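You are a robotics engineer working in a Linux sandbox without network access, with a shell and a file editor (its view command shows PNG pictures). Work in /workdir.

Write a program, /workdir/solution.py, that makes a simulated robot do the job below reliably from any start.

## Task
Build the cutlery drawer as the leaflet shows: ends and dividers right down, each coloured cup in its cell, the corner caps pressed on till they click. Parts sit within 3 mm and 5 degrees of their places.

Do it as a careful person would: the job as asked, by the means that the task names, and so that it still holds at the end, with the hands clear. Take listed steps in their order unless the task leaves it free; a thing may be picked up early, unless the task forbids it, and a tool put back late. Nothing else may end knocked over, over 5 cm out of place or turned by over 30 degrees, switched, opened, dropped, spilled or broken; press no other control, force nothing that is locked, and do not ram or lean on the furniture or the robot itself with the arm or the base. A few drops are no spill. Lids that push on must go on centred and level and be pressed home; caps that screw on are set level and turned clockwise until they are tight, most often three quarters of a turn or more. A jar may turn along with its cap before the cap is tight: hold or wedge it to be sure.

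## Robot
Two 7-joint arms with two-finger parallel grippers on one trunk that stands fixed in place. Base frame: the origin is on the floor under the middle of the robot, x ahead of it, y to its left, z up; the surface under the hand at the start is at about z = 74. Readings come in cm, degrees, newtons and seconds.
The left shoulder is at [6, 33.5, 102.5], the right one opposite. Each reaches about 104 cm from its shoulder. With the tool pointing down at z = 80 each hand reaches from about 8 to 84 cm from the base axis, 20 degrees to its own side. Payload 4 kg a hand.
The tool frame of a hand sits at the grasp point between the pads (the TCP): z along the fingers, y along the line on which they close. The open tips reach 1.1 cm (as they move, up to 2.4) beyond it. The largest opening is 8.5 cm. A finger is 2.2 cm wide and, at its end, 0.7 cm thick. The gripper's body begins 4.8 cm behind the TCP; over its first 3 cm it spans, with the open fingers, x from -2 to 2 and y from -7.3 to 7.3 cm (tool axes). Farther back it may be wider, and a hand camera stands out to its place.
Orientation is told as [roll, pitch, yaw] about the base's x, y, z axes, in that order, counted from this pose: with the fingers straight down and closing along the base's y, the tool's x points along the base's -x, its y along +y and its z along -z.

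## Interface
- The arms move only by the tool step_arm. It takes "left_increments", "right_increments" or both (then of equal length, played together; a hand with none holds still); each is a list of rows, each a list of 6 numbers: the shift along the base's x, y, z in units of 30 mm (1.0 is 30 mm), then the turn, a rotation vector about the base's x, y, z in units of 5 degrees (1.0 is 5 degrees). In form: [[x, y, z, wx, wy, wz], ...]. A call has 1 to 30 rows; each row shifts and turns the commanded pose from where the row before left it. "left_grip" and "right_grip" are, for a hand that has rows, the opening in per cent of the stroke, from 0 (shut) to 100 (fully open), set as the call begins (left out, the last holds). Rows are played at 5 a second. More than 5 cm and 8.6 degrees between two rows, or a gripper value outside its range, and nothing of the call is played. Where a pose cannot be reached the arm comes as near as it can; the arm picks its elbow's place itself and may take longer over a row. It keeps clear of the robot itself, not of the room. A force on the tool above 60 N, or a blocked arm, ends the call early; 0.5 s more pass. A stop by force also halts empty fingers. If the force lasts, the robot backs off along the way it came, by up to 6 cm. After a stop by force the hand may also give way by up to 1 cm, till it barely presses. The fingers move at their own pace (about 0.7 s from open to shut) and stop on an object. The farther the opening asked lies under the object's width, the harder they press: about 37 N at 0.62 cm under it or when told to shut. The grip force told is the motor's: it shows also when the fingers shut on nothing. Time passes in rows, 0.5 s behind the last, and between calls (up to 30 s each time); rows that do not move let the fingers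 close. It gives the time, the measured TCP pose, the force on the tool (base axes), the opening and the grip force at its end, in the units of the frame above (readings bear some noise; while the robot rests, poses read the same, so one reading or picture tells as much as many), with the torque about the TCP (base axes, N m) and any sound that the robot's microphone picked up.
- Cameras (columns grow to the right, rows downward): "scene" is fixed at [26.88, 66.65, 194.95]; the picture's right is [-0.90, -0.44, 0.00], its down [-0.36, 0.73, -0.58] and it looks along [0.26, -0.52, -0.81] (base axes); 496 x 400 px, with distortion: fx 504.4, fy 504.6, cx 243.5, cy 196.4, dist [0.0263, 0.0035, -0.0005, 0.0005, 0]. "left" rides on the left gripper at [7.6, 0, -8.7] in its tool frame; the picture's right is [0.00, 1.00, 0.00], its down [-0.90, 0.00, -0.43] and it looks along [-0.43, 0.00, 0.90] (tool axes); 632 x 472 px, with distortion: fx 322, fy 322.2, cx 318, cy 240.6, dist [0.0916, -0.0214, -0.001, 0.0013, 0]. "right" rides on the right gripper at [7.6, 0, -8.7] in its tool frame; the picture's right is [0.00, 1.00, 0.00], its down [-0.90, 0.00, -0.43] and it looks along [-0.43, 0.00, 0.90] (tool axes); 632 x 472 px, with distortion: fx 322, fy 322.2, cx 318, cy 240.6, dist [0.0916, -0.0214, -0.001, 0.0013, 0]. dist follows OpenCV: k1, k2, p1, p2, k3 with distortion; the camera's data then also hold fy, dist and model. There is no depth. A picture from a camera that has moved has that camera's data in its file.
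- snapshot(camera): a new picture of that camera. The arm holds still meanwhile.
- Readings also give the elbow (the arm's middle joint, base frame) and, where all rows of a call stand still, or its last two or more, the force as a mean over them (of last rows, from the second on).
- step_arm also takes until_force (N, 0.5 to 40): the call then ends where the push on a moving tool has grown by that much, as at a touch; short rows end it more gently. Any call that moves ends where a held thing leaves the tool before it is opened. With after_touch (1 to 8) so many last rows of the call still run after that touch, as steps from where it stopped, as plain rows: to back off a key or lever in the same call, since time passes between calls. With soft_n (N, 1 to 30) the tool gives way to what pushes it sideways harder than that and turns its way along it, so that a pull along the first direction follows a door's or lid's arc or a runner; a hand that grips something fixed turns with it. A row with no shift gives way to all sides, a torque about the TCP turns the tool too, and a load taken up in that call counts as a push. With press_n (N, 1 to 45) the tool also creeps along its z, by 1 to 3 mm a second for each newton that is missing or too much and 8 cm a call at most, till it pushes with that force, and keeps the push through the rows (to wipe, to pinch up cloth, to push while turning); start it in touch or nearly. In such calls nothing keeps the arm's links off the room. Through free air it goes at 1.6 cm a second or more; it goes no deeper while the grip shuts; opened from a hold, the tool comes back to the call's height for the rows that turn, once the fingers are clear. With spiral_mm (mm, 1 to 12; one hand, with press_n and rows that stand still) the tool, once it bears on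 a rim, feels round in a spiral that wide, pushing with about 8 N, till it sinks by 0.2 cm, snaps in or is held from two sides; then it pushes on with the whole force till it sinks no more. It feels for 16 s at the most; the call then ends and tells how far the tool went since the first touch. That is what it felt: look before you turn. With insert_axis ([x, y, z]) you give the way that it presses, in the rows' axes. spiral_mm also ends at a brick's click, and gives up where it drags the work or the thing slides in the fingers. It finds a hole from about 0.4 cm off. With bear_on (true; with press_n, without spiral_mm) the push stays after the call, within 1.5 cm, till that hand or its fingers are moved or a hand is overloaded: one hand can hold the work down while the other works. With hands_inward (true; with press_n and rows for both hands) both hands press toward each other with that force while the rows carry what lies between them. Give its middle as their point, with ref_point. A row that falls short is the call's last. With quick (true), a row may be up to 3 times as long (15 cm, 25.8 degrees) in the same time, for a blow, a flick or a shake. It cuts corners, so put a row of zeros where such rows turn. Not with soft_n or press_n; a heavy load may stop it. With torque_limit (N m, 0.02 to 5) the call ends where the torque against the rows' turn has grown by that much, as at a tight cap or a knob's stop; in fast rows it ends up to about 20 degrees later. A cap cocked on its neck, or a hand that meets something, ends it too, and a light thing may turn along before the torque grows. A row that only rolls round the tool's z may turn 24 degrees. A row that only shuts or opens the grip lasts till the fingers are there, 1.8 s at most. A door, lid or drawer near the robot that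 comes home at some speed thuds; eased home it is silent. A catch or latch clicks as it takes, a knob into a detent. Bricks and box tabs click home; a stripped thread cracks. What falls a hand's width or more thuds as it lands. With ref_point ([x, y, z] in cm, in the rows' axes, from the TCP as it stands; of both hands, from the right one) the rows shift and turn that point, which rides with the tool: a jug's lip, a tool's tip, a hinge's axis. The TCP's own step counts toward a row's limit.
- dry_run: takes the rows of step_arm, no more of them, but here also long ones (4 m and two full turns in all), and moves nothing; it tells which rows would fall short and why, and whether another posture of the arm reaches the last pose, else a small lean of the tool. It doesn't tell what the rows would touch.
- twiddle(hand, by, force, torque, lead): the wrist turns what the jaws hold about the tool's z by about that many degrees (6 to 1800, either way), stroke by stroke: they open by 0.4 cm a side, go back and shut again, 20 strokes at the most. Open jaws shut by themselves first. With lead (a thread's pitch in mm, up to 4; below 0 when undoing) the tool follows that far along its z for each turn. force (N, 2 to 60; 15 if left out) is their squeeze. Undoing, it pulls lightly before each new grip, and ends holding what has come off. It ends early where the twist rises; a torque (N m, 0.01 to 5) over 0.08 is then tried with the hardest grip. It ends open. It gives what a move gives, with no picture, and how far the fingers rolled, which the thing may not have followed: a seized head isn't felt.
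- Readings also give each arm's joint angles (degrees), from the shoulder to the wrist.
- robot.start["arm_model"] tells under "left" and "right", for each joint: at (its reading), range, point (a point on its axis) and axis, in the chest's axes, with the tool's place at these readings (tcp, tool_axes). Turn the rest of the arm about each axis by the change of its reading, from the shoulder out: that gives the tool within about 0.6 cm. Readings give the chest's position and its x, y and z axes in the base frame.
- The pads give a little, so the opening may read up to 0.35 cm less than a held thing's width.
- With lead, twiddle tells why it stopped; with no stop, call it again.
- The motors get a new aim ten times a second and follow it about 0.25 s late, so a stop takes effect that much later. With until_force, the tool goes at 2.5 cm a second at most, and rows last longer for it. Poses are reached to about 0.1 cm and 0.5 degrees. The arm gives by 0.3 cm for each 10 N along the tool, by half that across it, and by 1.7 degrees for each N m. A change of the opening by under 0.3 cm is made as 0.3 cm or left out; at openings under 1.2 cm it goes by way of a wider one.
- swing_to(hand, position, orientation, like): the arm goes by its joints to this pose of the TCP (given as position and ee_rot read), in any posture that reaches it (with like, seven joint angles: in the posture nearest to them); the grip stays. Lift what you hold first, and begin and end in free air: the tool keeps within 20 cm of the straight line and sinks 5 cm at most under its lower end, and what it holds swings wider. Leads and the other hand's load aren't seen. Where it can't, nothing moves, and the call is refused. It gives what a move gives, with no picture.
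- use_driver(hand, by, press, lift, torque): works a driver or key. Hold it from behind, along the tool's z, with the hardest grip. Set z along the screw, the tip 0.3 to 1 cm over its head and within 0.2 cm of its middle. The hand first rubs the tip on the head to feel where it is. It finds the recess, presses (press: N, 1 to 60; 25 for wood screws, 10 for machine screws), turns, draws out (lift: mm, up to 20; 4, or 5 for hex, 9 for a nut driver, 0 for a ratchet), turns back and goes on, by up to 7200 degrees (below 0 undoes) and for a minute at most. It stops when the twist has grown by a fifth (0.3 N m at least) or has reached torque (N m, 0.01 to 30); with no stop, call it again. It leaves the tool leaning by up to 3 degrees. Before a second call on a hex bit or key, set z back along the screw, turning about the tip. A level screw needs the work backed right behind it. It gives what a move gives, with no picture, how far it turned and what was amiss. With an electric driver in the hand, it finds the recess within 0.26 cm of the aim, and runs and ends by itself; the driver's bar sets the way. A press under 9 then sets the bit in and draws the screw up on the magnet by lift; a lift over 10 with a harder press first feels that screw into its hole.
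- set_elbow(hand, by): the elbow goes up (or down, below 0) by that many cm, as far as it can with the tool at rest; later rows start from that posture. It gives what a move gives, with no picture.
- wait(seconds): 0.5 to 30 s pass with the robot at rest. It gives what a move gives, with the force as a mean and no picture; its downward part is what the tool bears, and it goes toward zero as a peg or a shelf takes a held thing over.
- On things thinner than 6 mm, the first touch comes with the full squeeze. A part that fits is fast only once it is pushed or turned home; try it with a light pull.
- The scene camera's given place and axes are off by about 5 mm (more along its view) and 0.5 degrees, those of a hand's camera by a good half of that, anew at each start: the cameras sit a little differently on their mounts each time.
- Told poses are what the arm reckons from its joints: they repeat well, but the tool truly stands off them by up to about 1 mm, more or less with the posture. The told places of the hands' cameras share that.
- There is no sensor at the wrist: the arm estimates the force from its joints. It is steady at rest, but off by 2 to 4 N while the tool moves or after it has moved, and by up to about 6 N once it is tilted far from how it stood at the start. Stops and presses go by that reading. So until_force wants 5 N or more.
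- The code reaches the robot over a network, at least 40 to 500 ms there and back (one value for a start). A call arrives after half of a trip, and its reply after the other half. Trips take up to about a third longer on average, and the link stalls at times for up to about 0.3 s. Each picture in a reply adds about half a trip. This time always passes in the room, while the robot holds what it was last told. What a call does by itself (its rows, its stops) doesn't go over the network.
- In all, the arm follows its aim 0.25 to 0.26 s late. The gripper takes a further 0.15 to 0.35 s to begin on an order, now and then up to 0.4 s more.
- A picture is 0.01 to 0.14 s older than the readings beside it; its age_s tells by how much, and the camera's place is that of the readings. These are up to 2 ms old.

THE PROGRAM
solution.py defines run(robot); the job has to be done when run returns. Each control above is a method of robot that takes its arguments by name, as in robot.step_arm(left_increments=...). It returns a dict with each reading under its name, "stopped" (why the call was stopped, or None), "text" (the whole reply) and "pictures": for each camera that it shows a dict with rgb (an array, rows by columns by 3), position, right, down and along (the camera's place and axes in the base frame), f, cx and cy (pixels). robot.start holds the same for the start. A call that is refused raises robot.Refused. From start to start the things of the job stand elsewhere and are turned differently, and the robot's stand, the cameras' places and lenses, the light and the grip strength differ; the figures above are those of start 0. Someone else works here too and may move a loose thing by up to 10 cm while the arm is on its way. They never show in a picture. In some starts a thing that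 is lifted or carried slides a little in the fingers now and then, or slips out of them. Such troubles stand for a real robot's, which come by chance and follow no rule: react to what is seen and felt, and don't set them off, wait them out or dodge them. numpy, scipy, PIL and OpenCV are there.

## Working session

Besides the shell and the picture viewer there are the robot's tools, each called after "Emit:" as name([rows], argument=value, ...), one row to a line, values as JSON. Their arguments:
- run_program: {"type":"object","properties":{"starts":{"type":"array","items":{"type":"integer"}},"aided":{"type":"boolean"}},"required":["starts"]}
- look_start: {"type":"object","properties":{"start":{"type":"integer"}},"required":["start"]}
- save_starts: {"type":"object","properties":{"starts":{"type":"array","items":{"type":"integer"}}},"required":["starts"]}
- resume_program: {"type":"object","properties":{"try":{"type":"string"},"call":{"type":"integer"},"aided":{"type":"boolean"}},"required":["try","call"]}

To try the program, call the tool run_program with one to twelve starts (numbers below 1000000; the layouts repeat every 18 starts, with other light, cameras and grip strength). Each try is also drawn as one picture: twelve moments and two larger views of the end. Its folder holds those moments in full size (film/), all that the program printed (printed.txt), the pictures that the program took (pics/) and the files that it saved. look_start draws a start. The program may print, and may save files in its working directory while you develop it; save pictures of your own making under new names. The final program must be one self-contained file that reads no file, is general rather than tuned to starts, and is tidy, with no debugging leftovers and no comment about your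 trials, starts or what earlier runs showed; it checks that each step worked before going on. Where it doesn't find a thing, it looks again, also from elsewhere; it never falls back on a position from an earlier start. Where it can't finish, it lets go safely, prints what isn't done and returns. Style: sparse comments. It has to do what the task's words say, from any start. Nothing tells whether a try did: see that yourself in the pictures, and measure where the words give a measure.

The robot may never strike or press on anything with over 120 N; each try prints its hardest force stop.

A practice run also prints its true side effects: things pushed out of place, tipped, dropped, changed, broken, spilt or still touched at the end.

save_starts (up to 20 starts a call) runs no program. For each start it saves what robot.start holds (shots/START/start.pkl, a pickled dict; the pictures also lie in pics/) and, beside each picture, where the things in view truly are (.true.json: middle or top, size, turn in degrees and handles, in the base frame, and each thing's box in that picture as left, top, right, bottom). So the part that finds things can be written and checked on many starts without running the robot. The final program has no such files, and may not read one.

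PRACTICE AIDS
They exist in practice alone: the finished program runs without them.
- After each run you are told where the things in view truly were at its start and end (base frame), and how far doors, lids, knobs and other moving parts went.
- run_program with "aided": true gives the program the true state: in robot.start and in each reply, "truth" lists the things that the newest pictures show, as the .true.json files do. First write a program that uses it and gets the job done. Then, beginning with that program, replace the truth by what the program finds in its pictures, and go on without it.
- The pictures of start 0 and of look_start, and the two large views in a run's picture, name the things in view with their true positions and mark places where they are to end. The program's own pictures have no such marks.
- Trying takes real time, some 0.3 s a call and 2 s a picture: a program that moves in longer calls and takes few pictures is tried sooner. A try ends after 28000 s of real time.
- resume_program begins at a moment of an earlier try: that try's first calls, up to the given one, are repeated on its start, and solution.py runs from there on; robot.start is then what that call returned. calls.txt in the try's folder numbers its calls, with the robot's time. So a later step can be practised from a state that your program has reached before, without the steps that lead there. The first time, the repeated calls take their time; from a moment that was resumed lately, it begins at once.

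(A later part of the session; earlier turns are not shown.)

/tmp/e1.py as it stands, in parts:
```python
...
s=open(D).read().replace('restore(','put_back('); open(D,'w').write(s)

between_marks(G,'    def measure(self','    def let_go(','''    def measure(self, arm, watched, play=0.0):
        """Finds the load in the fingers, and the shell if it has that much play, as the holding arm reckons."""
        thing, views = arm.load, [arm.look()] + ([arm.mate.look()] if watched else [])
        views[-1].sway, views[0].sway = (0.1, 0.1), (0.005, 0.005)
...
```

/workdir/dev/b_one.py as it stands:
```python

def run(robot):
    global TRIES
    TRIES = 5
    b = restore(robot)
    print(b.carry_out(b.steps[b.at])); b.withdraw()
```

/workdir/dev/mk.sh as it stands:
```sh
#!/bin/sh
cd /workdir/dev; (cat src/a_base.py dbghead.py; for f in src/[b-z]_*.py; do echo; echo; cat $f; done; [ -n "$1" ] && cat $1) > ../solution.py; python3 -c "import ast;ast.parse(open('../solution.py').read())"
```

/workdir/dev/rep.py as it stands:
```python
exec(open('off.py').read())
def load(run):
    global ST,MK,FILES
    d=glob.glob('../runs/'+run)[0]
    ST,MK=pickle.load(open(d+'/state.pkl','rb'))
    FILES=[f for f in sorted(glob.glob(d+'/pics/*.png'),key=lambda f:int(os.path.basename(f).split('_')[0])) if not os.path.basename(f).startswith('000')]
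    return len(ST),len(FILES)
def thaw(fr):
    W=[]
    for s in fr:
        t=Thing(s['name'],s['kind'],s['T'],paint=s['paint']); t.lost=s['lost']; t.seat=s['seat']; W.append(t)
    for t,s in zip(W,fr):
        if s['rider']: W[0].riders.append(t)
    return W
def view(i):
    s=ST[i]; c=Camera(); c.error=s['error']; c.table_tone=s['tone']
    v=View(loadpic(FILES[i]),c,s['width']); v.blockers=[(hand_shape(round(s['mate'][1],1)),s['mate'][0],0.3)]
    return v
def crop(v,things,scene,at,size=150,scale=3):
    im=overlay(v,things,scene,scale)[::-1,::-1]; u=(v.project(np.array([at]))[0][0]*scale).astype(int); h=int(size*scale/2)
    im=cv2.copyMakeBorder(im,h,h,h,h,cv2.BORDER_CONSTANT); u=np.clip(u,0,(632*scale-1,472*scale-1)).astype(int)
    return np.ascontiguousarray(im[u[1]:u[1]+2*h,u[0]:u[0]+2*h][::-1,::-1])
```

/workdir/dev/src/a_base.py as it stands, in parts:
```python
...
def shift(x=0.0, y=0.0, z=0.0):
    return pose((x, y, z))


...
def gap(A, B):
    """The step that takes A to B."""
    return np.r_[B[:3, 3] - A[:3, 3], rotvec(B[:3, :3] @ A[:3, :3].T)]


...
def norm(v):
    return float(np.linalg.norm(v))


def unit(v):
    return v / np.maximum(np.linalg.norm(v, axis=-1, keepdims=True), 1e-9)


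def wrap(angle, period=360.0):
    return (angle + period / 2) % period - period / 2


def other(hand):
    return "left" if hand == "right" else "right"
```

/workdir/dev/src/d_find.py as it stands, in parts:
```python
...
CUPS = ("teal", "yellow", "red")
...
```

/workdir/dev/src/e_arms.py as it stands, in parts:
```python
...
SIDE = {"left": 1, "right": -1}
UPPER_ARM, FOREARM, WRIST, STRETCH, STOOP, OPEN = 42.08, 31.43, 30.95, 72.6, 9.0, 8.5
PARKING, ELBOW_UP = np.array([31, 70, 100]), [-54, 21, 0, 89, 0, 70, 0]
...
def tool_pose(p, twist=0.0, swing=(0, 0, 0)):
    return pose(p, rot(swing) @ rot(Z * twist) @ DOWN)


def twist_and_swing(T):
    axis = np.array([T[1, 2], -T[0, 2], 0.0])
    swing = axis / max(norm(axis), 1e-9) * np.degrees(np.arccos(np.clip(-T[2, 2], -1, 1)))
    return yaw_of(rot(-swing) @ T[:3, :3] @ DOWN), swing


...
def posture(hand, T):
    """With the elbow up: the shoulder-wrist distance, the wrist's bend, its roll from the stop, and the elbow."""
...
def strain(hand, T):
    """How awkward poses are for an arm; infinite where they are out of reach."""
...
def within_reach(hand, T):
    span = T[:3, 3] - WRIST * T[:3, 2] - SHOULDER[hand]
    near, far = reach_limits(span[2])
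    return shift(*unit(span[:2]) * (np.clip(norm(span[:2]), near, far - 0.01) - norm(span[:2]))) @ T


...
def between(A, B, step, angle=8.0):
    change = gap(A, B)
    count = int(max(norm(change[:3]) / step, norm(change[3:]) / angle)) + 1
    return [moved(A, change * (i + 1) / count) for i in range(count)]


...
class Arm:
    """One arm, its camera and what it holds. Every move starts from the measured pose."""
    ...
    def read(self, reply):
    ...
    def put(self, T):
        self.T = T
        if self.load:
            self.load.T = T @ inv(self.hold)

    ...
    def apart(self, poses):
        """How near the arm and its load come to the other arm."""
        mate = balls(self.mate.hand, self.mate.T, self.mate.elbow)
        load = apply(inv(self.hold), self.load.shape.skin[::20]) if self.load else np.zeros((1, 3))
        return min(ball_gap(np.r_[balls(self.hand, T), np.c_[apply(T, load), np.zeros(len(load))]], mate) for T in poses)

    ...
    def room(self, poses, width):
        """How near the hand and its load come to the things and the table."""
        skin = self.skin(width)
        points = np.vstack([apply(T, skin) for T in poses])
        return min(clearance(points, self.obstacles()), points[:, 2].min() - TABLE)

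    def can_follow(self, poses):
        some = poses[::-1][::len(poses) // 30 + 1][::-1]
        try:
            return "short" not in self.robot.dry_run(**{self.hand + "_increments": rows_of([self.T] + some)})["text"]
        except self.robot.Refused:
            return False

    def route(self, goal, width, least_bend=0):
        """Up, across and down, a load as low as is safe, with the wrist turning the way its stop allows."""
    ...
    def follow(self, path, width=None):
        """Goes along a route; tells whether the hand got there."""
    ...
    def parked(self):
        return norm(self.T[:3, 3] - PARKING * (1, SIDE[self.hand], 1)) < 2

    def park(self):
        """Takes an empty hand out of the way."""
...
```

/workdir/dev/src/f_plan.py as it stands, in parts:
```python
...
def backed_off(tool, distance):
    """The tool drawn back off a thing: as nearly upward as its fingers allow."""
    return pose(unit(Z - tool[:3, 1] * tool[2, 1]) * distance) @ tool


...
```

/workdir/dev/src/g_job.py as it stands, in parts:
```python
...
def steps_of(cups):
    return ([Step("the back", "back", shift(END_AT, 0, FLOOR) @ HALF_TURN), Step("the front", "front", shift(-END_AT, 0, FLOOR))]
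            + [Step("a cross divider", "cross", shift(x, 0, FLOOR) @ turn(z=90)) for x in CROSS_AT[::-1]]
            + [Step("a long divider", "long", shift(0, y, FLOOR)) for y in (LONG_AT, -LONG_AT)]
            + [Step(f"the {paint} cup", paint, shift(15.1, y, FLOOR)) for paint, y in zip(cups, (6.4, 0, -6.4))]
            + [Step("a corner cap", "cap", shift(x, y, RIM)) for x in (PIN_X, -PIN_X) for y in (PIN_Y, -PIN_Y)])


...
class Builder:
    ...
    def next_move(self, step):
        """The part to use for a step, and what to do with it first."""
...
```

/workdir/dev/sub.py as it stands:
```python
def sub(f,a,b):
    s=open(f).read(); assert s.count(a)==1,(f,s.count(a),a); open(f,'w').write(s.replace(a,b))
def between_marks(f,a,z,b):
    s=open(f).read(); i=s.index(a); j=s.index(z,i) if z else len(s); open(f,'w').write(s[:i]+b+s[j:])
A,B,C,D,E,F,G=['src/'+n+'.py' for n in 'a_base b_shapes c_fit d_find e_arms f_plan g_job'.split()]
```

```bash
cd /workdir/dev && python3 - <<'E'
exec(open('sub.py').read())
between_marks(E,"    def park(self):","        twisted = self.flipped",'''    def park(self, insist=True):
        """Takes an empty hand out of the way; if the other one bars the way, that goes first."""
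        for _ in range(4):
            if self.parked() or self.load:
                break
            goal = tool_pose(PARKING * (1, SIDE[self.hand], 1), 45 * SIDE[self.hand] + np.clip(self.roll, 70, 290) + 180 * self.flipped)
            path, back = self.route(goal, self.width), between(self.T, self.T @ shift(z=-6), 3)
            if not path and insist and not self.mate.parked() and not self.mate.load:
                self.mate.park(False)
                insist = False
            elif path or self.apart(back) > min(1, self.apart([self.T]) - 0.3):
                self.follow(path or back)
''')
E
cat tail_inj.py; python3 res.py b_one.py 047_start86:43 047_start90:45; grep -n "" ../runs/047_start90/calls.txt | sed -n 125,140p
```

```text
def run(robot):
    import traceback
    b = Builder(robot); b.survey()
    rng = np.random.default_rng(int(abs(b.shell.T[0, 3]) * 1000))
    real_travel, todo = Arm.travel, []

    def travel(self, goal, width=None):
        if self.load and todo and todo[-1] == self.load.paint:
            todo.pop()
            path = self.route(goal, self.width)
            if path and len(path) > 8:
                n = int(rng.integers(3, len(path) - 2))
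                self.play(path[:n - 2]); thing = self.load; self.load = None
                self.play(path[n - 2:n + 2], self.width + 0.7)
                self.load = thing; self.put(self.T); dbg('    injected', n, len(path)); self.drop()
        real_travel(self, goal, width)

    Arm.travel = travel
    for step in b.steps[:6]:
        todo[:] = [step.paint]
        try:
            ok = b.carry_out(step)
        except Exception:
            ok = False; dbg(traceback.format_exc())
        print(step.name, ok)
        if not ok: b.withdraw()
    b.withdraw()
047_start86 call ['128', '282.6', 's', 'snapshot'] step 2
047_start90 call ['133', '255.6', 's', 'snapshot'] step 2
125:125 239.5 s snapshot
126:126 239.6 s snapshot
127:127 242.6 s dry_run
128:128 247.4 s step_arm
129:129 247.4 s dry_run
130:130 251.0 s step_arm
131:131 251.1 s snapshot
132:132 255.5 s step_arm
133:133 255.6 s snapshot
134:134 258.7 s step_arm
135:135 260.0 s step_arm
136:136 261.6 s step_arm
137:137 261.6 s dry_run
138:138 263.2 s step_arm
139:139 263.3 s dry_run
140:140 267.5 s step_arm
```

```bash
cd /workdir/dev && python3 res.py b_one.py 047_start86:43 047_start90:46
```

```text
047_start86 call ['128', '282.6', 's', 'snapshot'] step 2
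047_start90 call ['141', '267.5', 's', 'snapshot'] step 2
```

Emit:
resume_program(try="047_start86", call=128)

```text
start 86: the program ran to its end; ended at 679 s after 354 calls; force stops 0; side effects: none; picture: runs/048_start86/film.png
truly, at the start (base frame, cm): drawer shell middle [68.2, 0.1, 78.1], turned 97.0 degrees; drawer back middle [72.3, -29.2, 77.3], turned -101.0 degrees; cutlery drawer front middle [76.0, 29.8, 78.6], turned -87.0 degrees; cross divider middle [59.7, -40.1, 77.2], turned -19.0 degrees; long divider middle [43.1, -10.2, 77.2], turned -80.0 degrees; cross divider middle [58.3, -44.3, 77.2], turned -19.0 degrees; long divider middle [47.5, -9.4, 77.2], turned -80.0 degrees; drawer cup middle [57.0, 31.6, 77.3], turned -46.0 degrees; drawer cup middle [71.6, 47.4, 77.3], turned -134.0 degrees; drawer cup middle [52.1, 42.9, 77.3], turned 97.0 degrees; corner cap middle [47.7, 27.4, 74.6], turned -77.0 degrees; corner cap middle [43.8, 22.4, 74.6], turned -153.0 degrees; corner cap middle [58.7, -24.7, 74.6], turned 144.0 degrees; corner cap middle [52.6, -31.5, 74.6], turned -67.0 degrees; long stand middle [45.3, -9.8, 75.0], turned -80.0 degrees; short stand middle [59.0, -42.2, 75.0], turned -19.0 degrees
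truly, at the end (base frame, cm): drawer shell middle [68.1, 0.1, 78.1], turned 97.0 degrees; drawer back middle [65.9, 18.6, 78.1], turned -83.0 degrees; cutlery drawer front middle [70.7, -21.3, 79.4], turned 97.0 degrees; cross divider middle [59.7, -40.1, 77.2], turned -19.0 degrees; long divider middle [43.1, -10.2, 77.2], turned -80.0 degrees; cross divider middle [58.3, -44.3, 77.2], turned -19.0 degrees; long divider middle [47.5, -9.4, 77.2], turned -80.0 degrees; drawer cup middle [57.0, 31.6, 77.3], turned -46.0 degrees; drawer cup middle [71.6, 47.4, 77.3], turned -134.0 degrees; drawer cup middle [52.1, 42.9, 77.3], turned 97.0 degrees; corner cap middle [47.7, 27.4, 74.6], turned -77.0 degrees; corner cap middle [43.8, 22.4, 74.6], turned -153.0 degrees; corner cap middle [58.7, -24.7, 74.6], turned 144.0 degrees; corner cap middle [52.6, -31.5, 74.6], turned -67.0 degrees
Trying again with a cross divider: the right hand has no free way.
Trying again with a cross divider: the right hand has no free way.
Trying again with a cross divider: the right hand has no free way.
Trying again with a cross divider: the right hand has no free way.
Trying again with a cross divider: the right hand has no free way.
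False
```

```bash
cd /workdir/dev && cut -c1-200 ../runs/048_start86/log.txt | uniq -c | head -30; cat > y2.py <<'E'
exec(open('rep.py').read())
load('047_start86')
class R:
    def __init__(s): s.start=pickle.load(open(glob.glob('../shots/*/start.pkl')[0],'rb'))
    def dry_run(s,**k): return {'text':''}
    class Refused(Exception): pass
    def step_arm(s,**k): raise SystemExit('moved')
b=Builder(R()); b.things+=thaw(MK[2]['things']); b.shell=b.things[0]; b.table=MK[2]['spots']; b.steps=steps_of(CUPS)
for a in b.arms:
    a.T=tool_pose(PARKING*(1,SIDE[a.hand],1),45*SIDE[a.hand]+180); a.roll=180; a.elbow=posture(a.hand,a.T)[3]
t,m=b.next_move(b.steps[2]); a=m.arm
goal=backed_off(m.start@m.grasp.T,11); print(m.start[:3,3],goal[:3,3],goal[:3,2],posture(a.hand,goal), a.room([goal],OPEN))
print(a.route(goal,OPEN) is not None)
E
python3 y2.py
```

```text
      1 == 0 a cross divider clock 282.6 cpu 1
      1  plan a cross divider 1.37 right seat 0.6 [66.74 11.89 74.84]
      1     travel miss right [-0.3   0.37  0.89  0.13  0.38 -0.06] 216.8 (array(74.36), np.float64(117.60786477306253), np.float64(212.18158307686033))
      1     cannot follow right 21 8 0
      1     cannot follow right 17 20 1
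      1     short ['right hand out of reach, approached as far as the arm can: row 1 (row 1: joint 6 at its end (1 is at the shoulder); short by 1.7 cm and 0.0 degrees)'] [48.8, 51.6, 53.0, 7.4, -10.7, 117.5,
      1     travel miss right [-1.97  2.32  4.66 -0.03  0.14 -0.02] 217.2 (array(76.91), np.float64(120.9547693385062), np.float64(212.10616472790025))
      1     cannot follow right 21 8 0
      1     cannot follow right 17 20 1
      1     short ['right hand out of reach, approached as far as the arm can: row 1 (row 1: joint 6 at its end (1 is at the shoulder); short by 1.8 cm and 0.0 degrees)'] [48.8, 51.4, 52.7, 6.7, -10.6, 118.0,
      1     travel miss right [-1.86  2.29  4.62 -0.47  0.19 -0.48] 217.6 (array(77.03), np.float64(121.1869896429642), np.float64(212.07207001862034))
      1     cannot follow right 21 8 0
      1     cannot follow right 17 20 1
      1     short ['right hand out of reach, approached as far as the arm can: row 1 (row 1: joint 6 at its end (1 is at the shoulder); short by 2.7 cm and 0.0 degrees)'] [48.8, 51.1, 52.5, 5.9, -10.7, 118.6,
      1     travel miss right [-1.82  2.15  4.5   0.32  0.5   0.01] 217.4 (array(76.9), np.float64(121.15502755502537), np.float64(212.1769500326671))
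      1     cannot follow right 21 8 0
      1     cannot follow right 17 20 1
      1     short ['right hand out of reach, approached as far as the arm can: row 1 (row 1: joint 6 at its end (1 is at the shoulder); short by 1.7 cm and 0.0 degrees)'] [49.6, 50.7, 52.8, 6.4, -10.1, 118.6,
      1     travel miss right [-1.79  2.19  4.46 -0.5   0.33 -0.1 ] 217.2 (array(77.), np.float64(121.49446634669611), np.float64(212.06120913822681))
      1     cannot follow right 21 8 0
      1     cannot follow right 17 20 1
      1     short ['right hand out of reach, approached as far as the arm can: row 1 (row 1: joint 6 at its end (1 is at the shoulder); short by 2.7 cm and 0.0 degrees)'] [50.5, 49.4, 46.5, 8.5, -3.8, 117.2, 
      1     travel miss right [-2.03  2.3   4.47 -0.03  0.14 -0.51] 217.0 (array(76.98), np.float64(121.69551973491885), np.float64(211.74462301478917))
      1     cannot follow right 21 8 0
      1     cannot follow right 17 20 1
      1     short ['right hand out of reach, approached as far as the arm can: row 1 (row 1: joint 6 at its end (1 is at the shoulder); short by 2.7 cm and 0.0 degrees)'] [50.8, 49.2, 46.7, 7.6, -3.5, 118.0, 
      1     travel miss right [-1.9   2.11  4.59  0.08  0.3  -0.14] 217.0 (array(77.01), np.float64(121.84040139341623), np.float64(212.22020126503506))
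      1     cannot follow right 21 8 0
      1     cannot follow right 17 20 1
      1     short ['right hand out of reach, approached as far as the arm can: row 1 (row 1: joint 6 at its end (1 is at the shoulder); short by 2.6 cm and 0.0 degrees)'] [51.1, 48.7, 46.6, 7.3, -3.5, 118.4, 
[ 59.73  -40.09   74.493] [ 59.923 -40.153  90.257] [-0.293  0.099 -0.951] (array(66.01), np.float64(92.32765848849958), np.float64(170.4583675795755), array([ 39.044, -38.594, 128.051])) 3.0
True
```

```bash
cd /workdir/dev && python3 - <<'E'
exec(open('sub.py').read())
between_marks(E,"    def park(self, insist=True):","        twisted = self.flipped",'''    def sidestep(self, goal):
        """A short straight way that gains room from the other arm, or else ground toward the goal."""
        twist, swing = twist_and_swing(self.T)
        ends = [within_reach(self.hand, tool_pose(self.T[:3, 3] + 8 * unit(np.array(way)), twist, swing * share))
                for way in itertools.product((-1, 0, 1), repeat=3) for share in (1, 0.6)]
        near_mate, near_things = min(self.apart([self.T]) - 0.3, 2), min(self.room([self.T], self.width), 1.3) - 0.3
        ends.sort(key=lambda T: norm(gap(T, goal)[:3]) / 2 - min(self.apart([T]), 8) + min(strain(self.hand, T), 12) / 4)
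        for path in (between(self.T, end, 2.5) for end in ends[:30]):
            if self.apart(path) > near_mate and self.room(path, self.width) > near_things and self.can_follow(path):
                return path
        return None

    def park(self, tries=9):
        """Takes an empty hand out of the way; if the other one bars it, the two give way by turns."""
        for attempt in range(tries):
            if self.parked() or self.load:
                break
            goal = tool_pose(PARKING * (1, SIDE[self.hand], 1), 45 * SIDE[self.hand] + np.clip(self.roll, 70, 290) + 180 * self.flipped)
            if attempt % 2:
                self.mate.park(1)
            if path := self.route(goal, self.width) or self.sidestep(goal):
                self.follow(path)
''')
E
cat > y2.py <<'E'
exec(open('rep.py').read())
load('047_start86')
class R:
    def __init__(s): s.start=pickle.load(open(glob.glob('../shots/*/start.pkl')[0],'rb'))
    def dry_run(s,**k): return {'text':''}
    class Refused(Exception): pass
def play(self,poses,width=None,**k):
    g=self.apart(poses); self.roll+=wrap(posture(self.hand,poses[-1])[2]-self.roll) if len(poses)<6 else posture(self.hand,poses[-1])[2]-self.roll
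    self.put(poses[-1]); self.elbow=posture(self.hand,self.T)[3]; print(self.hand,len(poses),self.T[:3,3],round(g,1),np.round(posture(self.hand,self.T)[:3])); return False
Arm.play=play; Arm.unwind=lambda s:None
for first in (0,1):
    b=Builder(R()); b.things+=thaw(MK[2]['things']); s=ST[43]
    T={s['hand']:view(43).tool, other(s['hand']):s['mate'][0]}
    for a in b.arms:
        a.T=T[a.hand]; a.roll=posture(a.hand,a.T)[2]; a.elbow=posture(a.hand,a.T)[3]
    t0=time.time(); b.arms[first].park(); print('---',time.time()-t0); b.arms[1-first].park(); print('=====')
E
python3 y2.py
```

```text
left 5 [ 69.311 -19.749  85.183] 5.9 [71. 62. 72.]
right 33 [ 31. -70. 100.] 3.4 [ 53.  70. 213.]
left 28 [ 31.  70. 100.] 29.5 [53. 70. 61.]
--- 0.3070337772369385
=====
right 4 [ 63.564 -10.917 115.56 ] 5.7 [ 73. 110. 216.]
left 5 [ 64.692 -15.13   88.564] 5.3 [65. 53. 82.]
right 28 [ 31. -70. 100.] 3.7 [ 53.  70. 227.]
--- 0.393291711807251
left 27 [ 31.  70. 100.] 28.9 [53. 70. 71.]
=====
```

```bash
cd /workdir/dev && python3 - <<'E'
exec(open('sub.py').read())
sub(E,"min(self.room([self.T], self.width), 1.3) - 0.3\n        ends.sort","min(self.room([self.T], self.width), 2.5) - 0.3\n        ends.sort")
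E
python3 y2.py; python3 res.py b_one.py 047_start86:43 047_start90:46
```

```text
left 5 [ 69.311 -14.092  87.526] 4.1 [67. 53. 76.]
right 43 [ 31. -70. 100.] 3.3 [ 53.  70. 213.]
left 26 [ 31.  70. 100.] 32.7 [53. 70. 66.]
--- 0.3995523452758789
=====
right 4 [ 63.564 -10.917 115.56 ] 5.7 [ 73. 110. 216.]
left 5 [ 64.692 -15.13   88.564] 5.3 [65. 53. 82.]
right 28 [ 31. -70. 100.] 3.7 [ 53.  70. 227.]
--- 0.43440723419189453
left 27 [ 31.  70. 100.] 28.9 [53. 70. 71.]
=====
047_start86 call ['128', '282.6', 's', 'snapshot'] step 2
047_start90 call ['141', '267.5', 's', 'snapshot'] step 2
```

Emit:
resume_program(try="047_start86", call=128)

```text
start 86: the program ran to its end; ended at 389 s after 45 calls; force stops 0; side effects: none; picture: runs/049_start86/film.png
truly, at the start (base frame, cm): drawer shell middle [68.2, 0.1, 78.1], turned 97.0 degrees; drawer back middle [72.3, -29.2, 77.3], turned -101.0 degrees; cutlery drawer front middle [76.0, 29.8, 78.6], turned -87.0 degrees; cross divider middle [59.7, -40.1, 77.2], turned -19.0 degrees; long divider middle [43.1, -10.2, 77.2], turned -80.0 degrees; cross divider middle [58.3, -44.3, 77.2], turned -19.0 degrees; long divider middle [47.5, -9.4, 77.2], turned -80.0 degrees; drawer cup middle [57.0, 31.6, 77.3], turned -46.0 degrees; drawer cup middle [71.6, 47.4, 77.3], turned -134.0 degrees; drawer cup middle [52.1, 42.9, 77.3], turned 97.0 degrees; corner cap middle [47.7, 27.4, 74.6], turned -77.0 degrees; corner cap middle [43.8, 22.4, 74.6], turned -153.0 degrees; corner cap middle [58.7, -24.7, 74.6], turned 144.0 degrees; corner cap middle [52.6, -31.5, 74.6], turned -67.0 degrees; long stand middle [45.3, -9.8, 75.0], turned -80.0 degrees; short stand middle [59.0, -42.2,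 75.0], turned -19.0 degrees
truly, at the end (base frame, cm): drawer shell middle [68.2, 0.1, 78.1], turned 97.0 degrees; drawer back middle [66.0, 18.6, 78.1], turned -83.0 degrees; cutlery drawer front middle [70.7, -21.3, 79.4], turned 97.0 degrees; cross divider middle [66.8, 11.9, 77.6], turned -173.0 degrees; long divider middle [43.1, -10.2, 77.2], turned -80.0 degrees; cross divider middle [58.3, -44.3, 77.2], turned -19.0 degrees; long divider middle [47.5, -9.4, 77.2], turned -80.0 degrees; drawer cup middle [57.0, 31.6, 77.3], turned -46.0 degrees; drawer cup middle [71.6, 47.4, 77.3], turned -134.0 degrees; drawer cup middle [52.1, 42.9, 77.3], turned 97.0 degrees; corner cap middle [47.7, 27.4, 74.6], turned -77.0 degrees; corner cap middle [43.8, 22.4, 74.6], turned -153.0 degrees; corner cap middle [58.7, -24.7, 74.6], turned 144.0 degrees; corner cap middle [52.6, -31.5, 74.6], turned -67.0 degrees
True
```

Emit:
resume_program(try="047_start90", call=141)

```text
start 90: the program ran to its end; ended at 622 s after 131 calls; force stops 0; side effects: none; picture: runs/050_start90/film.png
truly, at the start (base frame, cm): drawer shell middle [71.0, -10.9, 78.1], turned -90.0 degrees; drawer back middle [77.4, -36.9, 77.3], turned -92.0 degrees; cutlery drawer front middle [67.7, 18.6, 78.6], turned -112.0 degrees; cross divider middle [66.5, -46.3, 77.2], turned -25.0 degrees; long divider middle [49.7, -13.0, 77.2], turned -100.0 degrees; cross divider middle [64.6, -50.4, 77.2], turned -25.0 degrees; long divider middle [54.1, -13.7, 77.2], turned -100.0 degrees; drawer cup middle [64.6, 35.4, 77.3], turned -90.0 degrees; drawer cup middle [82.0, 32.3, 77.3], turned -98.0 degrees; drawer cup middle [54.3, 32.4, 77.3], turned -111.0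 degrees; corner cap middle [47.8, 15.5, 74.6], turned 176.0 degrees; corner cap middle [50.1, 10.3, 74.6], turned 159.0 degrees; corner cap middle [57.3, -35.9, 74.6], turned 12.0 degrees; corner cap middle [45.1, -41.8, 74.6], turned 98.0 degrees; short stand middle [65.5, -48.3, 75.0], turned -25.0 degrees; long stand middle [51.9, -13.4, 75.0], turned -100.0 degrees
truly, at the end (base frame, cm): drawer shell middle [71.0, -10.9, 78.1], turned -91.0 degrees; drawer back middle [70.8, -29.5, 78.1], turned 89.0 degrees; cutlery drawer front middle [71.2, 10.6, 79.4], turned -91.0 degrees; cross divider middle [66.5, -46.3, 77.2], turned -25.0 degrees; long divider middle [49.7, -13.0, 77.2], turned -100.0 degrees; cross divider middle [70.9, -22.8, 77.6], turned 179.0 degrees; long divider middle [54.1, -13.7, 77.2], turned -100.0 degrees; drawer cup middle [64.6, 35.4, 77.3], turned -90.0 degrees; drawer cup middle [82.0, 32.3, 77.3], turned -98.0 degrees; drawer cup middle [54.3, 32.4, 77.3], turned -111.0 degrees; corner cap middle [57.3, -35.9, 74.6], turned 12.0 degrees; corner cap middle [45.1, -41.8, 74.6], turned 98.0 degrees
Trying again with a cross divider: there is no way to bring the cross divider to its place.
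True
```

```bash
cd /workdir/dev && cut -c1-180 ../runs/050_start90/log.txt | grep -v "in hand\|   at\|seen" | head -40; grep -v "in hand\|   at\|seen" ../runs/049_start86/log.txt | cut -c1-160
```

```text
== 0 a cross divider clock 267.5 cpu 1
   search 6 5 cross divider 0.75 [ 61.48 -53.47  74.3 ] -24.73 89.99
   search 11 10 cross divider 0.74 [ 61.49 -53.43  74.3 ] -24.71 89.99
 plan a cross divider inf left seat 0.6 False
    right 409.9 stopped in row 28 (right hand): force  [0.7 0.7 0.8] 0.0
   rake [ 61.49 -53.43  74.5 ] [-3.03 -1.75  0.  ] [ 0.07 -0.08  0.12 -0.09  0.05  0.1 ] [0.7 0.7 0.8]
   raked [-2.79 -1.8   0.11 -0.11 -0.4   0.2 ] [ 0.5 -0.1  6.4]
!! there is no way to bring the cross divider to its place
== 1 a cross divider clock 416.1 cpu 109
   search 17 6 cross divider 0.87 [ 58.59 -55.28  74.28] 154.53 89.97
 plan a cross divider 21.87 right air 5.5 [44. 12. 90.]
   round [-0.02 -0.06  0.05 -0.19  0.1  -0.22]
   gripped 5.49 5.5
   round [ 0.06  0.07 -0.    0.13 -0.11  0.13]
   gripped 0.59 0.6
 plan a cross divider 7.01 left table 0.6 [56. 20. 74.]
    left 546.5 stopped in row 10 (left hand): force  [-0.9 -0.4 -0.3] 0.59
   down [ 0.08  0.08 -0.08  0.06  0.15 -0.04]
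 plan a cross divider 0.56 right seat 0.6 [ 70.81 -22.79  74.8 ]
   round [-0.08 -0.04 -0.02 -0.1   0.1   0.17]
   gripped 0.59 0.6
   inspect cross divider 0.95 -0.01 0.01 [ 0.01 -0.01 -0.01  0.04 -0.01  0.  ]
== 0 a cross divider clock 282.6 cpu 1
 plan a cross divider 1.37 right seat 0.6 [66.74 11.89 74.84]
   round [ 0.04  0.06 -0.01 -0.07  0.13  0.18]
   gripped 0.61 0.6
   inspect cross divider 0.96 0.01 0.02 [-0.    0.01  0.01  0.07 -0.01  0.04]
```

```bash
cd /workdir/dev && sed -i 's/^    import traceback/    import traceback\n    global TRIES\n    TRIES = 6/' tail_inj.py && ./mk.sh tail_inj.py
```

```text
(no output)
```

Emit:
run_program(starts=[4,5,6,7])

```text
start 4: the program ran to its end; ended at 1255 s after 496 calls; force stops 0; side effects: none; picture: runs/051_start4/film.png
truly, at the start (base frame, cm): drawer shell middle [61.2, -15.0, 78.1], turned 79.0 degrees; drawer back middle [61.8, -42.8, 77.3], turned -92.0 degrees; cutlery drawer front middle [60.1, 14.1, 78.6], turned -97.0 degrees; cross divider middle [57.7, -50.6, 77.2], turned 14.0 degrees; long divider middle [35.3, -17.5, 77.2], turned -91.0 degrees; cross divider middle [58.8, -55.0, 77.2], turned 14.0 degrees; long divider middle [39.8, -17.6, 77.2], turned -91.0 degrees; drawer cup middle [55.6, 26.5, 77.3], turned -21.0 degrees; drawer cup middle [74.6, 29.9, 77.3], turned -129.0 degrees; drawer cup middle [41.8, 21.8, 77.3], turned -101.0 degrees; corner cap middle [39.6, 13.8, 74.6], turned -29.0 degrees; corner cap middle [33.4, 4.0, 74.6], turned 59.0 degrees; corner cap middle [45.4, -40.6, 74.6], turned -69.0 degrees; corner cap middle [36.8, -42.2, 74.6], turned 135.0 degrees; long stand middle [37.5, -17.5, 75.0], turned -91.0 degrees; short stand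 middle [58.2, -52.8, 75.0], turned 14.0 degrees
truly, at the end (base frame, cm): drawer shell middle [61.3, -15.0, 78.1], turned 79.0 degrees; drawer back middle [64.9, 3.2, 78.1], turned -101.0 degrees; cutlery drawer front middle [57.0, -36.1, 79.4], turned 79.0 degrees; cross divider middle [62.3, -9.7, 77.5], turned -11.0 degrees; long divider middle [64.4, -15.7, 77.6], turned 79.0 degrees; cross divider middle [63.6, -3.4, 77.5], turned 169.0 degrees; long divider middle [58.1, -14.5, 77.5], turned 79.0 degrees
Trying again with the back: the back slipped out.
the back True
Trying again with the front: the front slipped out.
the front True
Trying again with a cross divider: the cross divider slipped out.
a cross divider True
Trying again with a cross divider: the cross divider slipped out.
a cross divider True
Trying again with a long divider: the long divider slipped out.
a long divider True
Trying again with a long divider: the long divider slipped out.
a long divider True

start 5: the program ran to its end; ended at 4497 s after 1843 calls; force stops 0; side effects: none; picture: runs/051_start5/film.png
truly, at the start (base frame, cm): drawer shell middle [51.9, -4.3, 78.1], turned 87.0 degrees; drawer back middle [53.8, -28.4, 77.3], turned -93.0 degrees; cutlery drawer front middle [62.7, 25.9, 78.6], turned -89.0 degrees; cross divider middle [60.1, -35.7, 77.2], turned 11.0 degrees; long divider middle [30.5, -10.7, 77.2], turned -87.0 degrees; cross divider middle [61.0, -40.1, 77.2], turned 11.0 degrees; long divider middle [35.0, -10.4, 77.2], turned -87.0 degrees; drawer cup middle [43.5, 27.4, 77.3], turned -83.0 degrees; drawer cup middle [71.0, 39.4, 77.3], turned 180.0 degrees; drawer cup middle [41.9, 37.3, 77.3], turned -159.0 degrees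; corner cap middle [31.4, 31.3, 74.6], turned -89.0 degrees; corner cap middle [31.2, 19.3, 74.6], turned -110.0 degrees; corner cap middle [38.8, -40.1, 74.6], turned 100.0 degrees; corner cap middle [43.6, -54.8, 74.6], turned -60.0 degrees; short stand middle [60.5, -37.9, 75.0], turned 11.0 degrees; long stand middle [32.7, -10.6, 75.0], turned -87.0 degrees
truly, at the end (base frame, cm): drawer shell middle [53.5, -5.6, 78.1], turned 91.0 degrees; drawer back middle [54.3, -22.2, 78.9], turned 1.0 degrees; cutlery drawer front middle [54.1, -35.1, 76.6], turned 99.0 degrees; cross divider middle [53.3, -0.1, 77.6], turned -179.0 degrees; long divider middle [52.2, -5.7, 80.5], turned 86.0 degrees; cross divider middle [53.3, 6.3, 77.6], turned -179.0 degrees; long divider middle [55.7, 9.3, 79.7], turned 123.0 degrees; drawer cup middle [43.5, 27.4, 77.3], turned -83.0 degrees; drawer cup middle [71.0, 39.4, 77.3], turned 180.0 degrees; drawer cup middle [41.9, 37.3, 77.3], turned -159.0 degrees; corner cap middle [31.4, 31.3, 74.6], turned -89.0 degrees; corner cap middle [31.2, 19.3, 74.6], turned -110.0 degrees; corner cap middle [38.8, -40.1, 74.6], turned 100.0 degrees; corner cap middle [43.6, -54.8, 74.6], turned -60.0 degrees
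Trying again with the back: the back slipped out.
Trying again with the back: the back is not to be found.
Trying again with the back: the back is not to be found.
Trying again with the back: the back is not to be found.
Trying again with the back: the back is not to be found.
Trying again with the back: the back is not to be found.
the back False
Trying again with the front: the front slipped out.
Trying again with the front: the place of the front is out of reach.
Trying again with the front: the right hand has no free way.
Trying again with the front: the right hand has no free way.
Trying again with the front: the right hand has no free way.
Trying again with the front: the right hand has no free way.
the front False
Trying again with a cross divider: there is no way to bring the cross divider to its place.
Trying again with a cross divider: the cross divider slipped out.
a cross divider True
Trying again with a cross divider: there is no way to bring the cross divider to its place.
Trying again with a cross divider: there is no way to bring the cross divider to its place.
Trying again with a cross divider: the cross divider slipped out.
a cross divider True
Trying again with a long divider: the long divider slipped out.
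Trying again with a long divider: the long divider does not go in.
Trying again with a long divider: the long divider does not go in.
Trying again with a long divider: the long divider does not go in.
Trying again with a long divider: the long divider does not go in.
Trying again with a long divider: the long divider does not go in.
a long divider False
Trying again with a long divider: the long divider slipped out.
Trying again with a long divider: the long divider does not go in.
Trying again with a long divider: the long divider has slid too far in the fingers.
Trying again with a long divider: there is no way to bring the long divider to its place.
Trying again with a long divider: the long divider has slid too far in the fingers.
Trying again with a long divider: there is no way to bring the long divider to its place.
a long divider False

start 6: the program ran to its end; ended at 2316 s after 836 calls; force stops 0; side effects: none; picture: runs/051_start6/film.png
truly, at the start (base frame, cm): drawer shell middle [68.0, 4.1, 78.1], turned -90.0 degrees; drawer back middle [69.0, -23.0, 77.3], turned -78.0 degrees; cutlery drawer front middle [74.5, 30.8, 78.6], turned 88.0 degrees; cross divider middle [60.9, -33.5, 77.2], turned -5.0 degrees; long divider middle [47.7, -7.3, 77.2], turned -91.0 degrees; cross divider middle [60.5, -37.9, 77.2], turned -5.0 degrees; long divider middle [52.2, -7.4, 77.2], turned -91.0 degrees; drawer cup middle [64.0, 40.5, 77.3], turned 156.0 degrees; drawer cup middle [80.9, 41.3, 77.3], turned -137.0 degrees; drawer cup middle [51.7, 38.8, 77.3], turned -169.0 degrees; corner cap middle [45.3, 33.3, 74.6], turned -23.0 degrees; corner cap middle [57.6, 31.2, 74.6], turned 51.0 degrees; corner cap middle [43.3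, -27.5, 74.6], turned 171.0 degrees; corner cap middle [46.9, -32.8, 74.6], turned 178.0 degrees; short stand middle [60.7, -35.7, 75.0], turned -5.0 degrees; long stand middle [49.9, -7.4, 75.0], turned -91.0 degrees
truly, at the end (base frame, cm): drawer shell middle [68.0, 2.9, 78.1], turned -91.0 degrees; drawer back middle [67.6, -15.7, 78.1], turned 89.0 degrees; cutlery drawer front middle [68.4, 24.4, 79.4], turned -91.0 degrees; cross divider middle [67.9, -2.6, 77.5], turned 179.0 degrees; long divider middle [71.2, 2.8, 77.5], turned -91.0 degrees; cross divider middle [67.8, -9.0, 77.5], turned 179.0 degrees; long divider middle [51.8, -3.9, 75.6], turned -90.0 degrees; drawer cup middle [64.0, 40.5, 77.3], turned 156.0 degrees; drawer cup middle [80.9, 41.3, 77.3], turned -137.0 degrees; drawer cup middle [51.7, 38.8, 77.3], turned -169.0 degrees; corner cap middle [45.3, 33.3, 74.6], turned -23.0 degrees; corner cap middle [57.6, 31.2, 74.6], turned 51.0 degrees; corner cap middle [43.3, -27.5, 74.6], turned 171.0 degrees; corner cap middle [46.9, -32.8, 74.6], turned 178.0 degrees
Trying again with the back: the back slipped out.
the back True
Trying again with the front: the front slipped out.
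the front True
Trying again with a cross divider: the cross divider slipped out.
a cross divider True
Trying again with a cross divider: the cross divider slipped out.
Trying again with a cross divider: there is no way to bring the cross divider to its place.
a cross divider True
Trying again with a long divider: the long divider slipped out.
a long divider True
Trying again with a long divider: the long divider slipped out.
Trying again with a long divider: there is no way to bring the long divider to its place.
Trying again with a long divider: the long divider is not to be found.
Trying again with a long divider: the long divider is not to be found.
Trying again with a long divider: the long divider is not to be found.
Trying again with a long divider: the long divider is not to be found.
a long divider False

start 7: the program ran to its end; ended at 1294 s after 516 calls; force stops 0; side effects: none; picture: runs/051_start7/film.png
truly, at the start (base frame, cm): drawer shell middle [57.3, -0.1, 78.1], turned -103.0 degrees; drawer back middle [63.7, -27.2, 77.3], turned -101.0 degrees; cutlery drawer front middle [46.9, 33.9, 78.6], turned -90.0 degrees; cross divider middle [64.3, -33.9, 77.2], turned 8.0 degrees; long divider middle [33.8, -7.2, 77.2], turned -86.0 degrees; cross divider middle [65.0, -38.4, 77.2], turned 8.0 degrees; long divider middle [38.3, -6.9, 77.2], turned -86.0 degrees; drawer cup middle [55.5, 43.1, 77.3], turned -102.0 degrees; drawer cup middle [77.9, 39.3, 77.3], turned -10.0 degrees; drawer cup middle [36.0, 47.9, 77.3], turned 94.0 degrees; corner cap middle [30.0, 20.8, 74.6], turned 134.0 degrees; corner cap middle [43.5, 26.2, 74.6], turned -106.0 degrees; corner cap middle [28.0, -18.9, 74.6], turned -137.0 degrees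; corner cap middle [36.6, -31.6, 74.6], turned 127.0 degrees; long stand middle [36.0, -7.1, 75.0], turned -86.0 degrees; short stand middle [64.7, -36.2, 75.0], turned 8.0 degrees
truly, at the end (base frame, cm): drawer shell middle [57.1, -0.2, 78.1], turned -102.0 degrees; drawer back middle [53.2, -18.4, 78.1], turned 78.0 degrees; cutlery drawer front middle [61.7, 20.8, 79.4], turned -102.0 degrees; cross divider middle [54.6, -11.8, 77.5], turned 168.0 degrees; long divider middle [54.0, 0.5, 77.6], turned -102.0 degrees; cross divider middle [55.9, -5.6, 77.5], turned 168.0 degrees; long divider middle [60.2, -0.8, 77.5], turned -102.0 degrees; drawer cup middle [55.5, 43.1, 77.3], turned -102.0 degrees; drawer cup middle [77.9, 39.3, 77.3], turned -10.0 degrees; corner cap middle [30.0, 20.8, 74.6], turned 134.0 degrees; corner cap middle [43.5, 26.2, 74.6], turned -106.0 degrees; corner cap middle [28.0, -18.9, 74.6], turned -137.0 degrees; corner cap middle [36.6, -31.6, 74.6], turned 127.0 degrees
Trying again with the back: the back slipped out.
the back True
Trying again with the front: the front slipped out.
the front True
Trying again with a cross divider: the cross divider slipped out.
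a cross divider True
Trying again with a cross divider: the cross divider slipped out.
a cross divider True
Trying again with a long divider: the long divider slipped out.
a long divider True
Trying again with a long divider: the long divider slipped out.
Trying again with a long divider: there is no way to bring the long divider to its place.
Trying again with a long divider: there is no way to bring the long divider to its place.
a long divider True
```

```bash
cd /workdir/dev; for r in 5 6; do echo "#### $r"; grep -n "^==\|search\|!!\|injected\|dropped\| plan\|rake" ../runs/051_start$r/log.txt | cut -c1-150 | awk '{k=$0; gsub(/[-0-9. ]/,"",k); if (++c[k]<=6) print}' | head -60; done
```

```text
#### 5
19:== 0 the back clock 69.5 cpu 51
20: plan the back 0.06 right seat 1.2 [52.92 14.18 74.8 ]
25:    injected 12 27
26:    dropped at [ 53.41 -10.2   83.56]
27:!! the back slipped out
28:== 1 the back clock 123.5 cpu 52
30:   search 19 6 back 0.0
31:   search 24 11 back 0.0
32:   search 36 23 back 0.0
33:   search 42 6 back 0.0
34:   search 47 11 back 0.0
35:   search 59 23 back 0.0
36:!! the back is not to be found
37:== 2 the back clock 595.3 cpu 503
41:!! the back is not to be found
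42:== 3 the back clock 848.2 cpu 745
46:!! the back is not to be found
47:== 4 the back clock 1100.8 cpu 996
51:!! the back is not to be found
52:== 5 the back clock 1353.2 cpu 1238
56:!! the back is not to be found
57:== 6 the front clock 1605.2 cpu 1483
58: plan the front 1.16 left seat 1.6 [ 50.96 -22.97  74.83]
63:    injected 32 54
64:    dropped at [52.6  -8.23 86.61]
65:!! the front slipped out
66:== 7 the front clock 1663.5 cpu 1484
67:   search 159 6 front 0.89 [50.3  -5.63 80.27] 177.29 75.03
68: plan the front 14.11 left air 0.8 [44.  0. 90.]
76: plan the front 0.0 right seat 1.6 [ 50.96 -22.97  74.8 ]
117:!! the place of the front is out of reach
118:== 8 the front clock 1894.5 cpu 1598
119: plan the front 6.71 right table 1.6 [60. 32. 74.]
148:!! the right hand has no free way
149:== 9 the front clock 1900.5 cpu 1599
150: plan the front 7.81 right table 1.6 [56. 32. 74.]
179:!! the right hand has no free way
180:== 10 the front clock 1900.5 cpu 1601
209:!! the right hand has no free way
210:== 11 the front clock 1900.5 cpu 1602
239:!! the right hand has no free way
242:== 12 a cross divider clock 1956.9 cpu 1604
243:   search 186 5 front 0.97 [ 54.07 -35.03  76.68] 99.04 58.15
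244: plan a cross divider inf left seat 0.6 False
245:!! there is no way to bring the cross divider to its place
246:== 13 a cross divider clock 1992.7 cpu 1693
247:   search 191 5 cross divider 0.91 [ 61.49 -43.32  77.24] 6.08 8.3
248: plan a cross divider 0.08 right seat 0.6 [53.25  7.25 74.82]
253:    injected 15 30
254:    dropped at [ 57.14 -16.98  83.45]
255:!! the cross divider slipped out
256:== 14 a cross divider clock 2117.2 cpu 1723
257:   search 199 6 cross divider 0.92 [ 53.43 -20.7   79.54] -177.38 90.83
258: plan a cross divider 13.4 left air 5.5 [44. 12. 90.]
267: plan a cross divider 0.03 right seat 0.6 [53.25  7.25 74.8 ]
283:== 15 a cross divider clock 2311.5 cpu 1774
284: plan a cross divider inf left seat 0.6 False
285:!! there is no way to bring the cross divider to its place
286:== 16 a cross divider clock 2311.5 cpu 1775
289:   search 220 5 cross divider 0.68 [ 60.99 -39.17  77.25] -174.05 171.85
#### 6
19:== 0 the back clock 60.4 cpu 51
20: plan the back 2.33 right seat 1.2 [ 68.13 -14.41  74.77]
26:    injected 15 42
27:    dropped at [ 68.67 -19.59  83.41]
28:!! the back slipped out
29:== 1 the back clock 113.0 cpu 52
30:   search 18 5 back 0.97 [ 72.37 -24.27  75.93] -128.76 89.56
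31: plan the back 14.51 right air 6.7 [44.  0. 90.]
39: plan the back 0.01 left seat 1.2 [ 68.13 -14.41  74.8 ]
54:== 2 the front clock 274.3 cpu 104
55: plan the front 5.72 left table 1.6 [48. 20. 74.]
61:    injected 5 37
62:    dropped at [71.71 32.67 83.39]
63:!! the front slipped out
64:== 3 the front clock 301.2 cpu 105
65:   search 41 5 front 0.89 [74.3  27.38 77.67] 91.14 40.15
66: plan the front 4.17 left seat 1.6 [67.89 22.74 74.81]
85:== 4 a cross divider clock 435.1 cpu 209
86: plan a cross divider 1.41 right seat 0.6 [67.84 -9.01 74.77]
91:    injected 11 20
92:    dropped at [ 64.87 -20.53  83.25]
93:!! the cross divider slipped out
94:== 5 a cross divider clock 464.9 cpu 211
96:   search 62 5 cross divider 0.91 [ 64.06 -24.96  76.73] 176.0 0.02
97: plan a cross divider 1.66 right seat 0.6 [67.85 -8.97 74.77]
117:== 6 a cross divider clock 590.4 cpu 268
118: plan a cross divider 0.23 right seat 0.6 [67.93 -2.53 74.78]
124:    injected 11 20
125:    dropped at [ 65.36 -13.43  83.36]
126:!! the cross divider slipped out
127:== 7 a cross divider clock 622.4 cpu 269
129:   search 84 6 cross divider 0.86 [ 64.48 -21.72  74.28] -175.68 90.01
130: plan a cross divider inf left seat 0.6 False
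133:   rake [ 64.48 -21.72  74.58] [ 1.75 -3.03  0.  ] [ 0.07 -0.11 -0.63 -0.15  0.17 -0.3 ] [-0.1 -0.3  2.5]
134:   raked [ 1.83 -2.78 -0.62  0.07  0.12 -0.1 ] [-1.6  5.1  6.3]
135:!! there is no way to bring the cross divider to its place
136:== 8 a cross divider clock 714.7 cpu 316
137:   search 89 5 cross divider 0.9 [ 70.85 -28.06  74.28] -171.24 90.01
138: plan a cross divider 13.53 right air 5.5 [44.  0. 90.]
147: plan a cross divider 0.03 left seat 0.6 [67.95 -2.55 74.8 ]
162:== 9 a long divider clock 876.3 cpu 378
163: plan a long divider 0.82 left seat 0.6 [71.25  2.88 74.79]
168:    injected 15 19
169:    dropped at [71.19  2.8  85.82]
170:!! the long divider slipped out
171:== 10 a long divider clock 910.0 cpu 383
172:   search 113 6 long divider 0.92 [66.31  2.01 81.95] -89.77 14.51
173: plan a long divider 0.84 left seat 0.6 [71.29  2.9  74.78]
195:== 11 a long divider clock 1043.3 cpu 465
196: plan a long divider 0.0 left seat 0.6 [64.83  3.   74.78]
203:    injected 5 15
204:    dropped at [57.15 -3.22 84.26]
205:!! the long divider slipped out
206:== 12 a long divider clock 1082.8 cpu 468
207:   search 137 6 long divider 0.9 [54.67 -5.41 75.64] -91.11 58.42
208: plan a long divider inf left seat 0.6 [64.86  3.02 74.79]
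210:   rake [54.67 -5.41 75.94] [-3.03  1.75  0.  ] [ 0.09 -0.09  0.58 -0.2  -0.1   0.1 ] [1.3 0.  0.9]
211:   raked [-2.8   1.56  0.56 -0.2  -0.4   0.1 ] [ 2.6 -1.3  6.9]
212:!! there is no way to bring the long divider to its place
213:== 13 a long divider clock 1182.7 cpu 556
```

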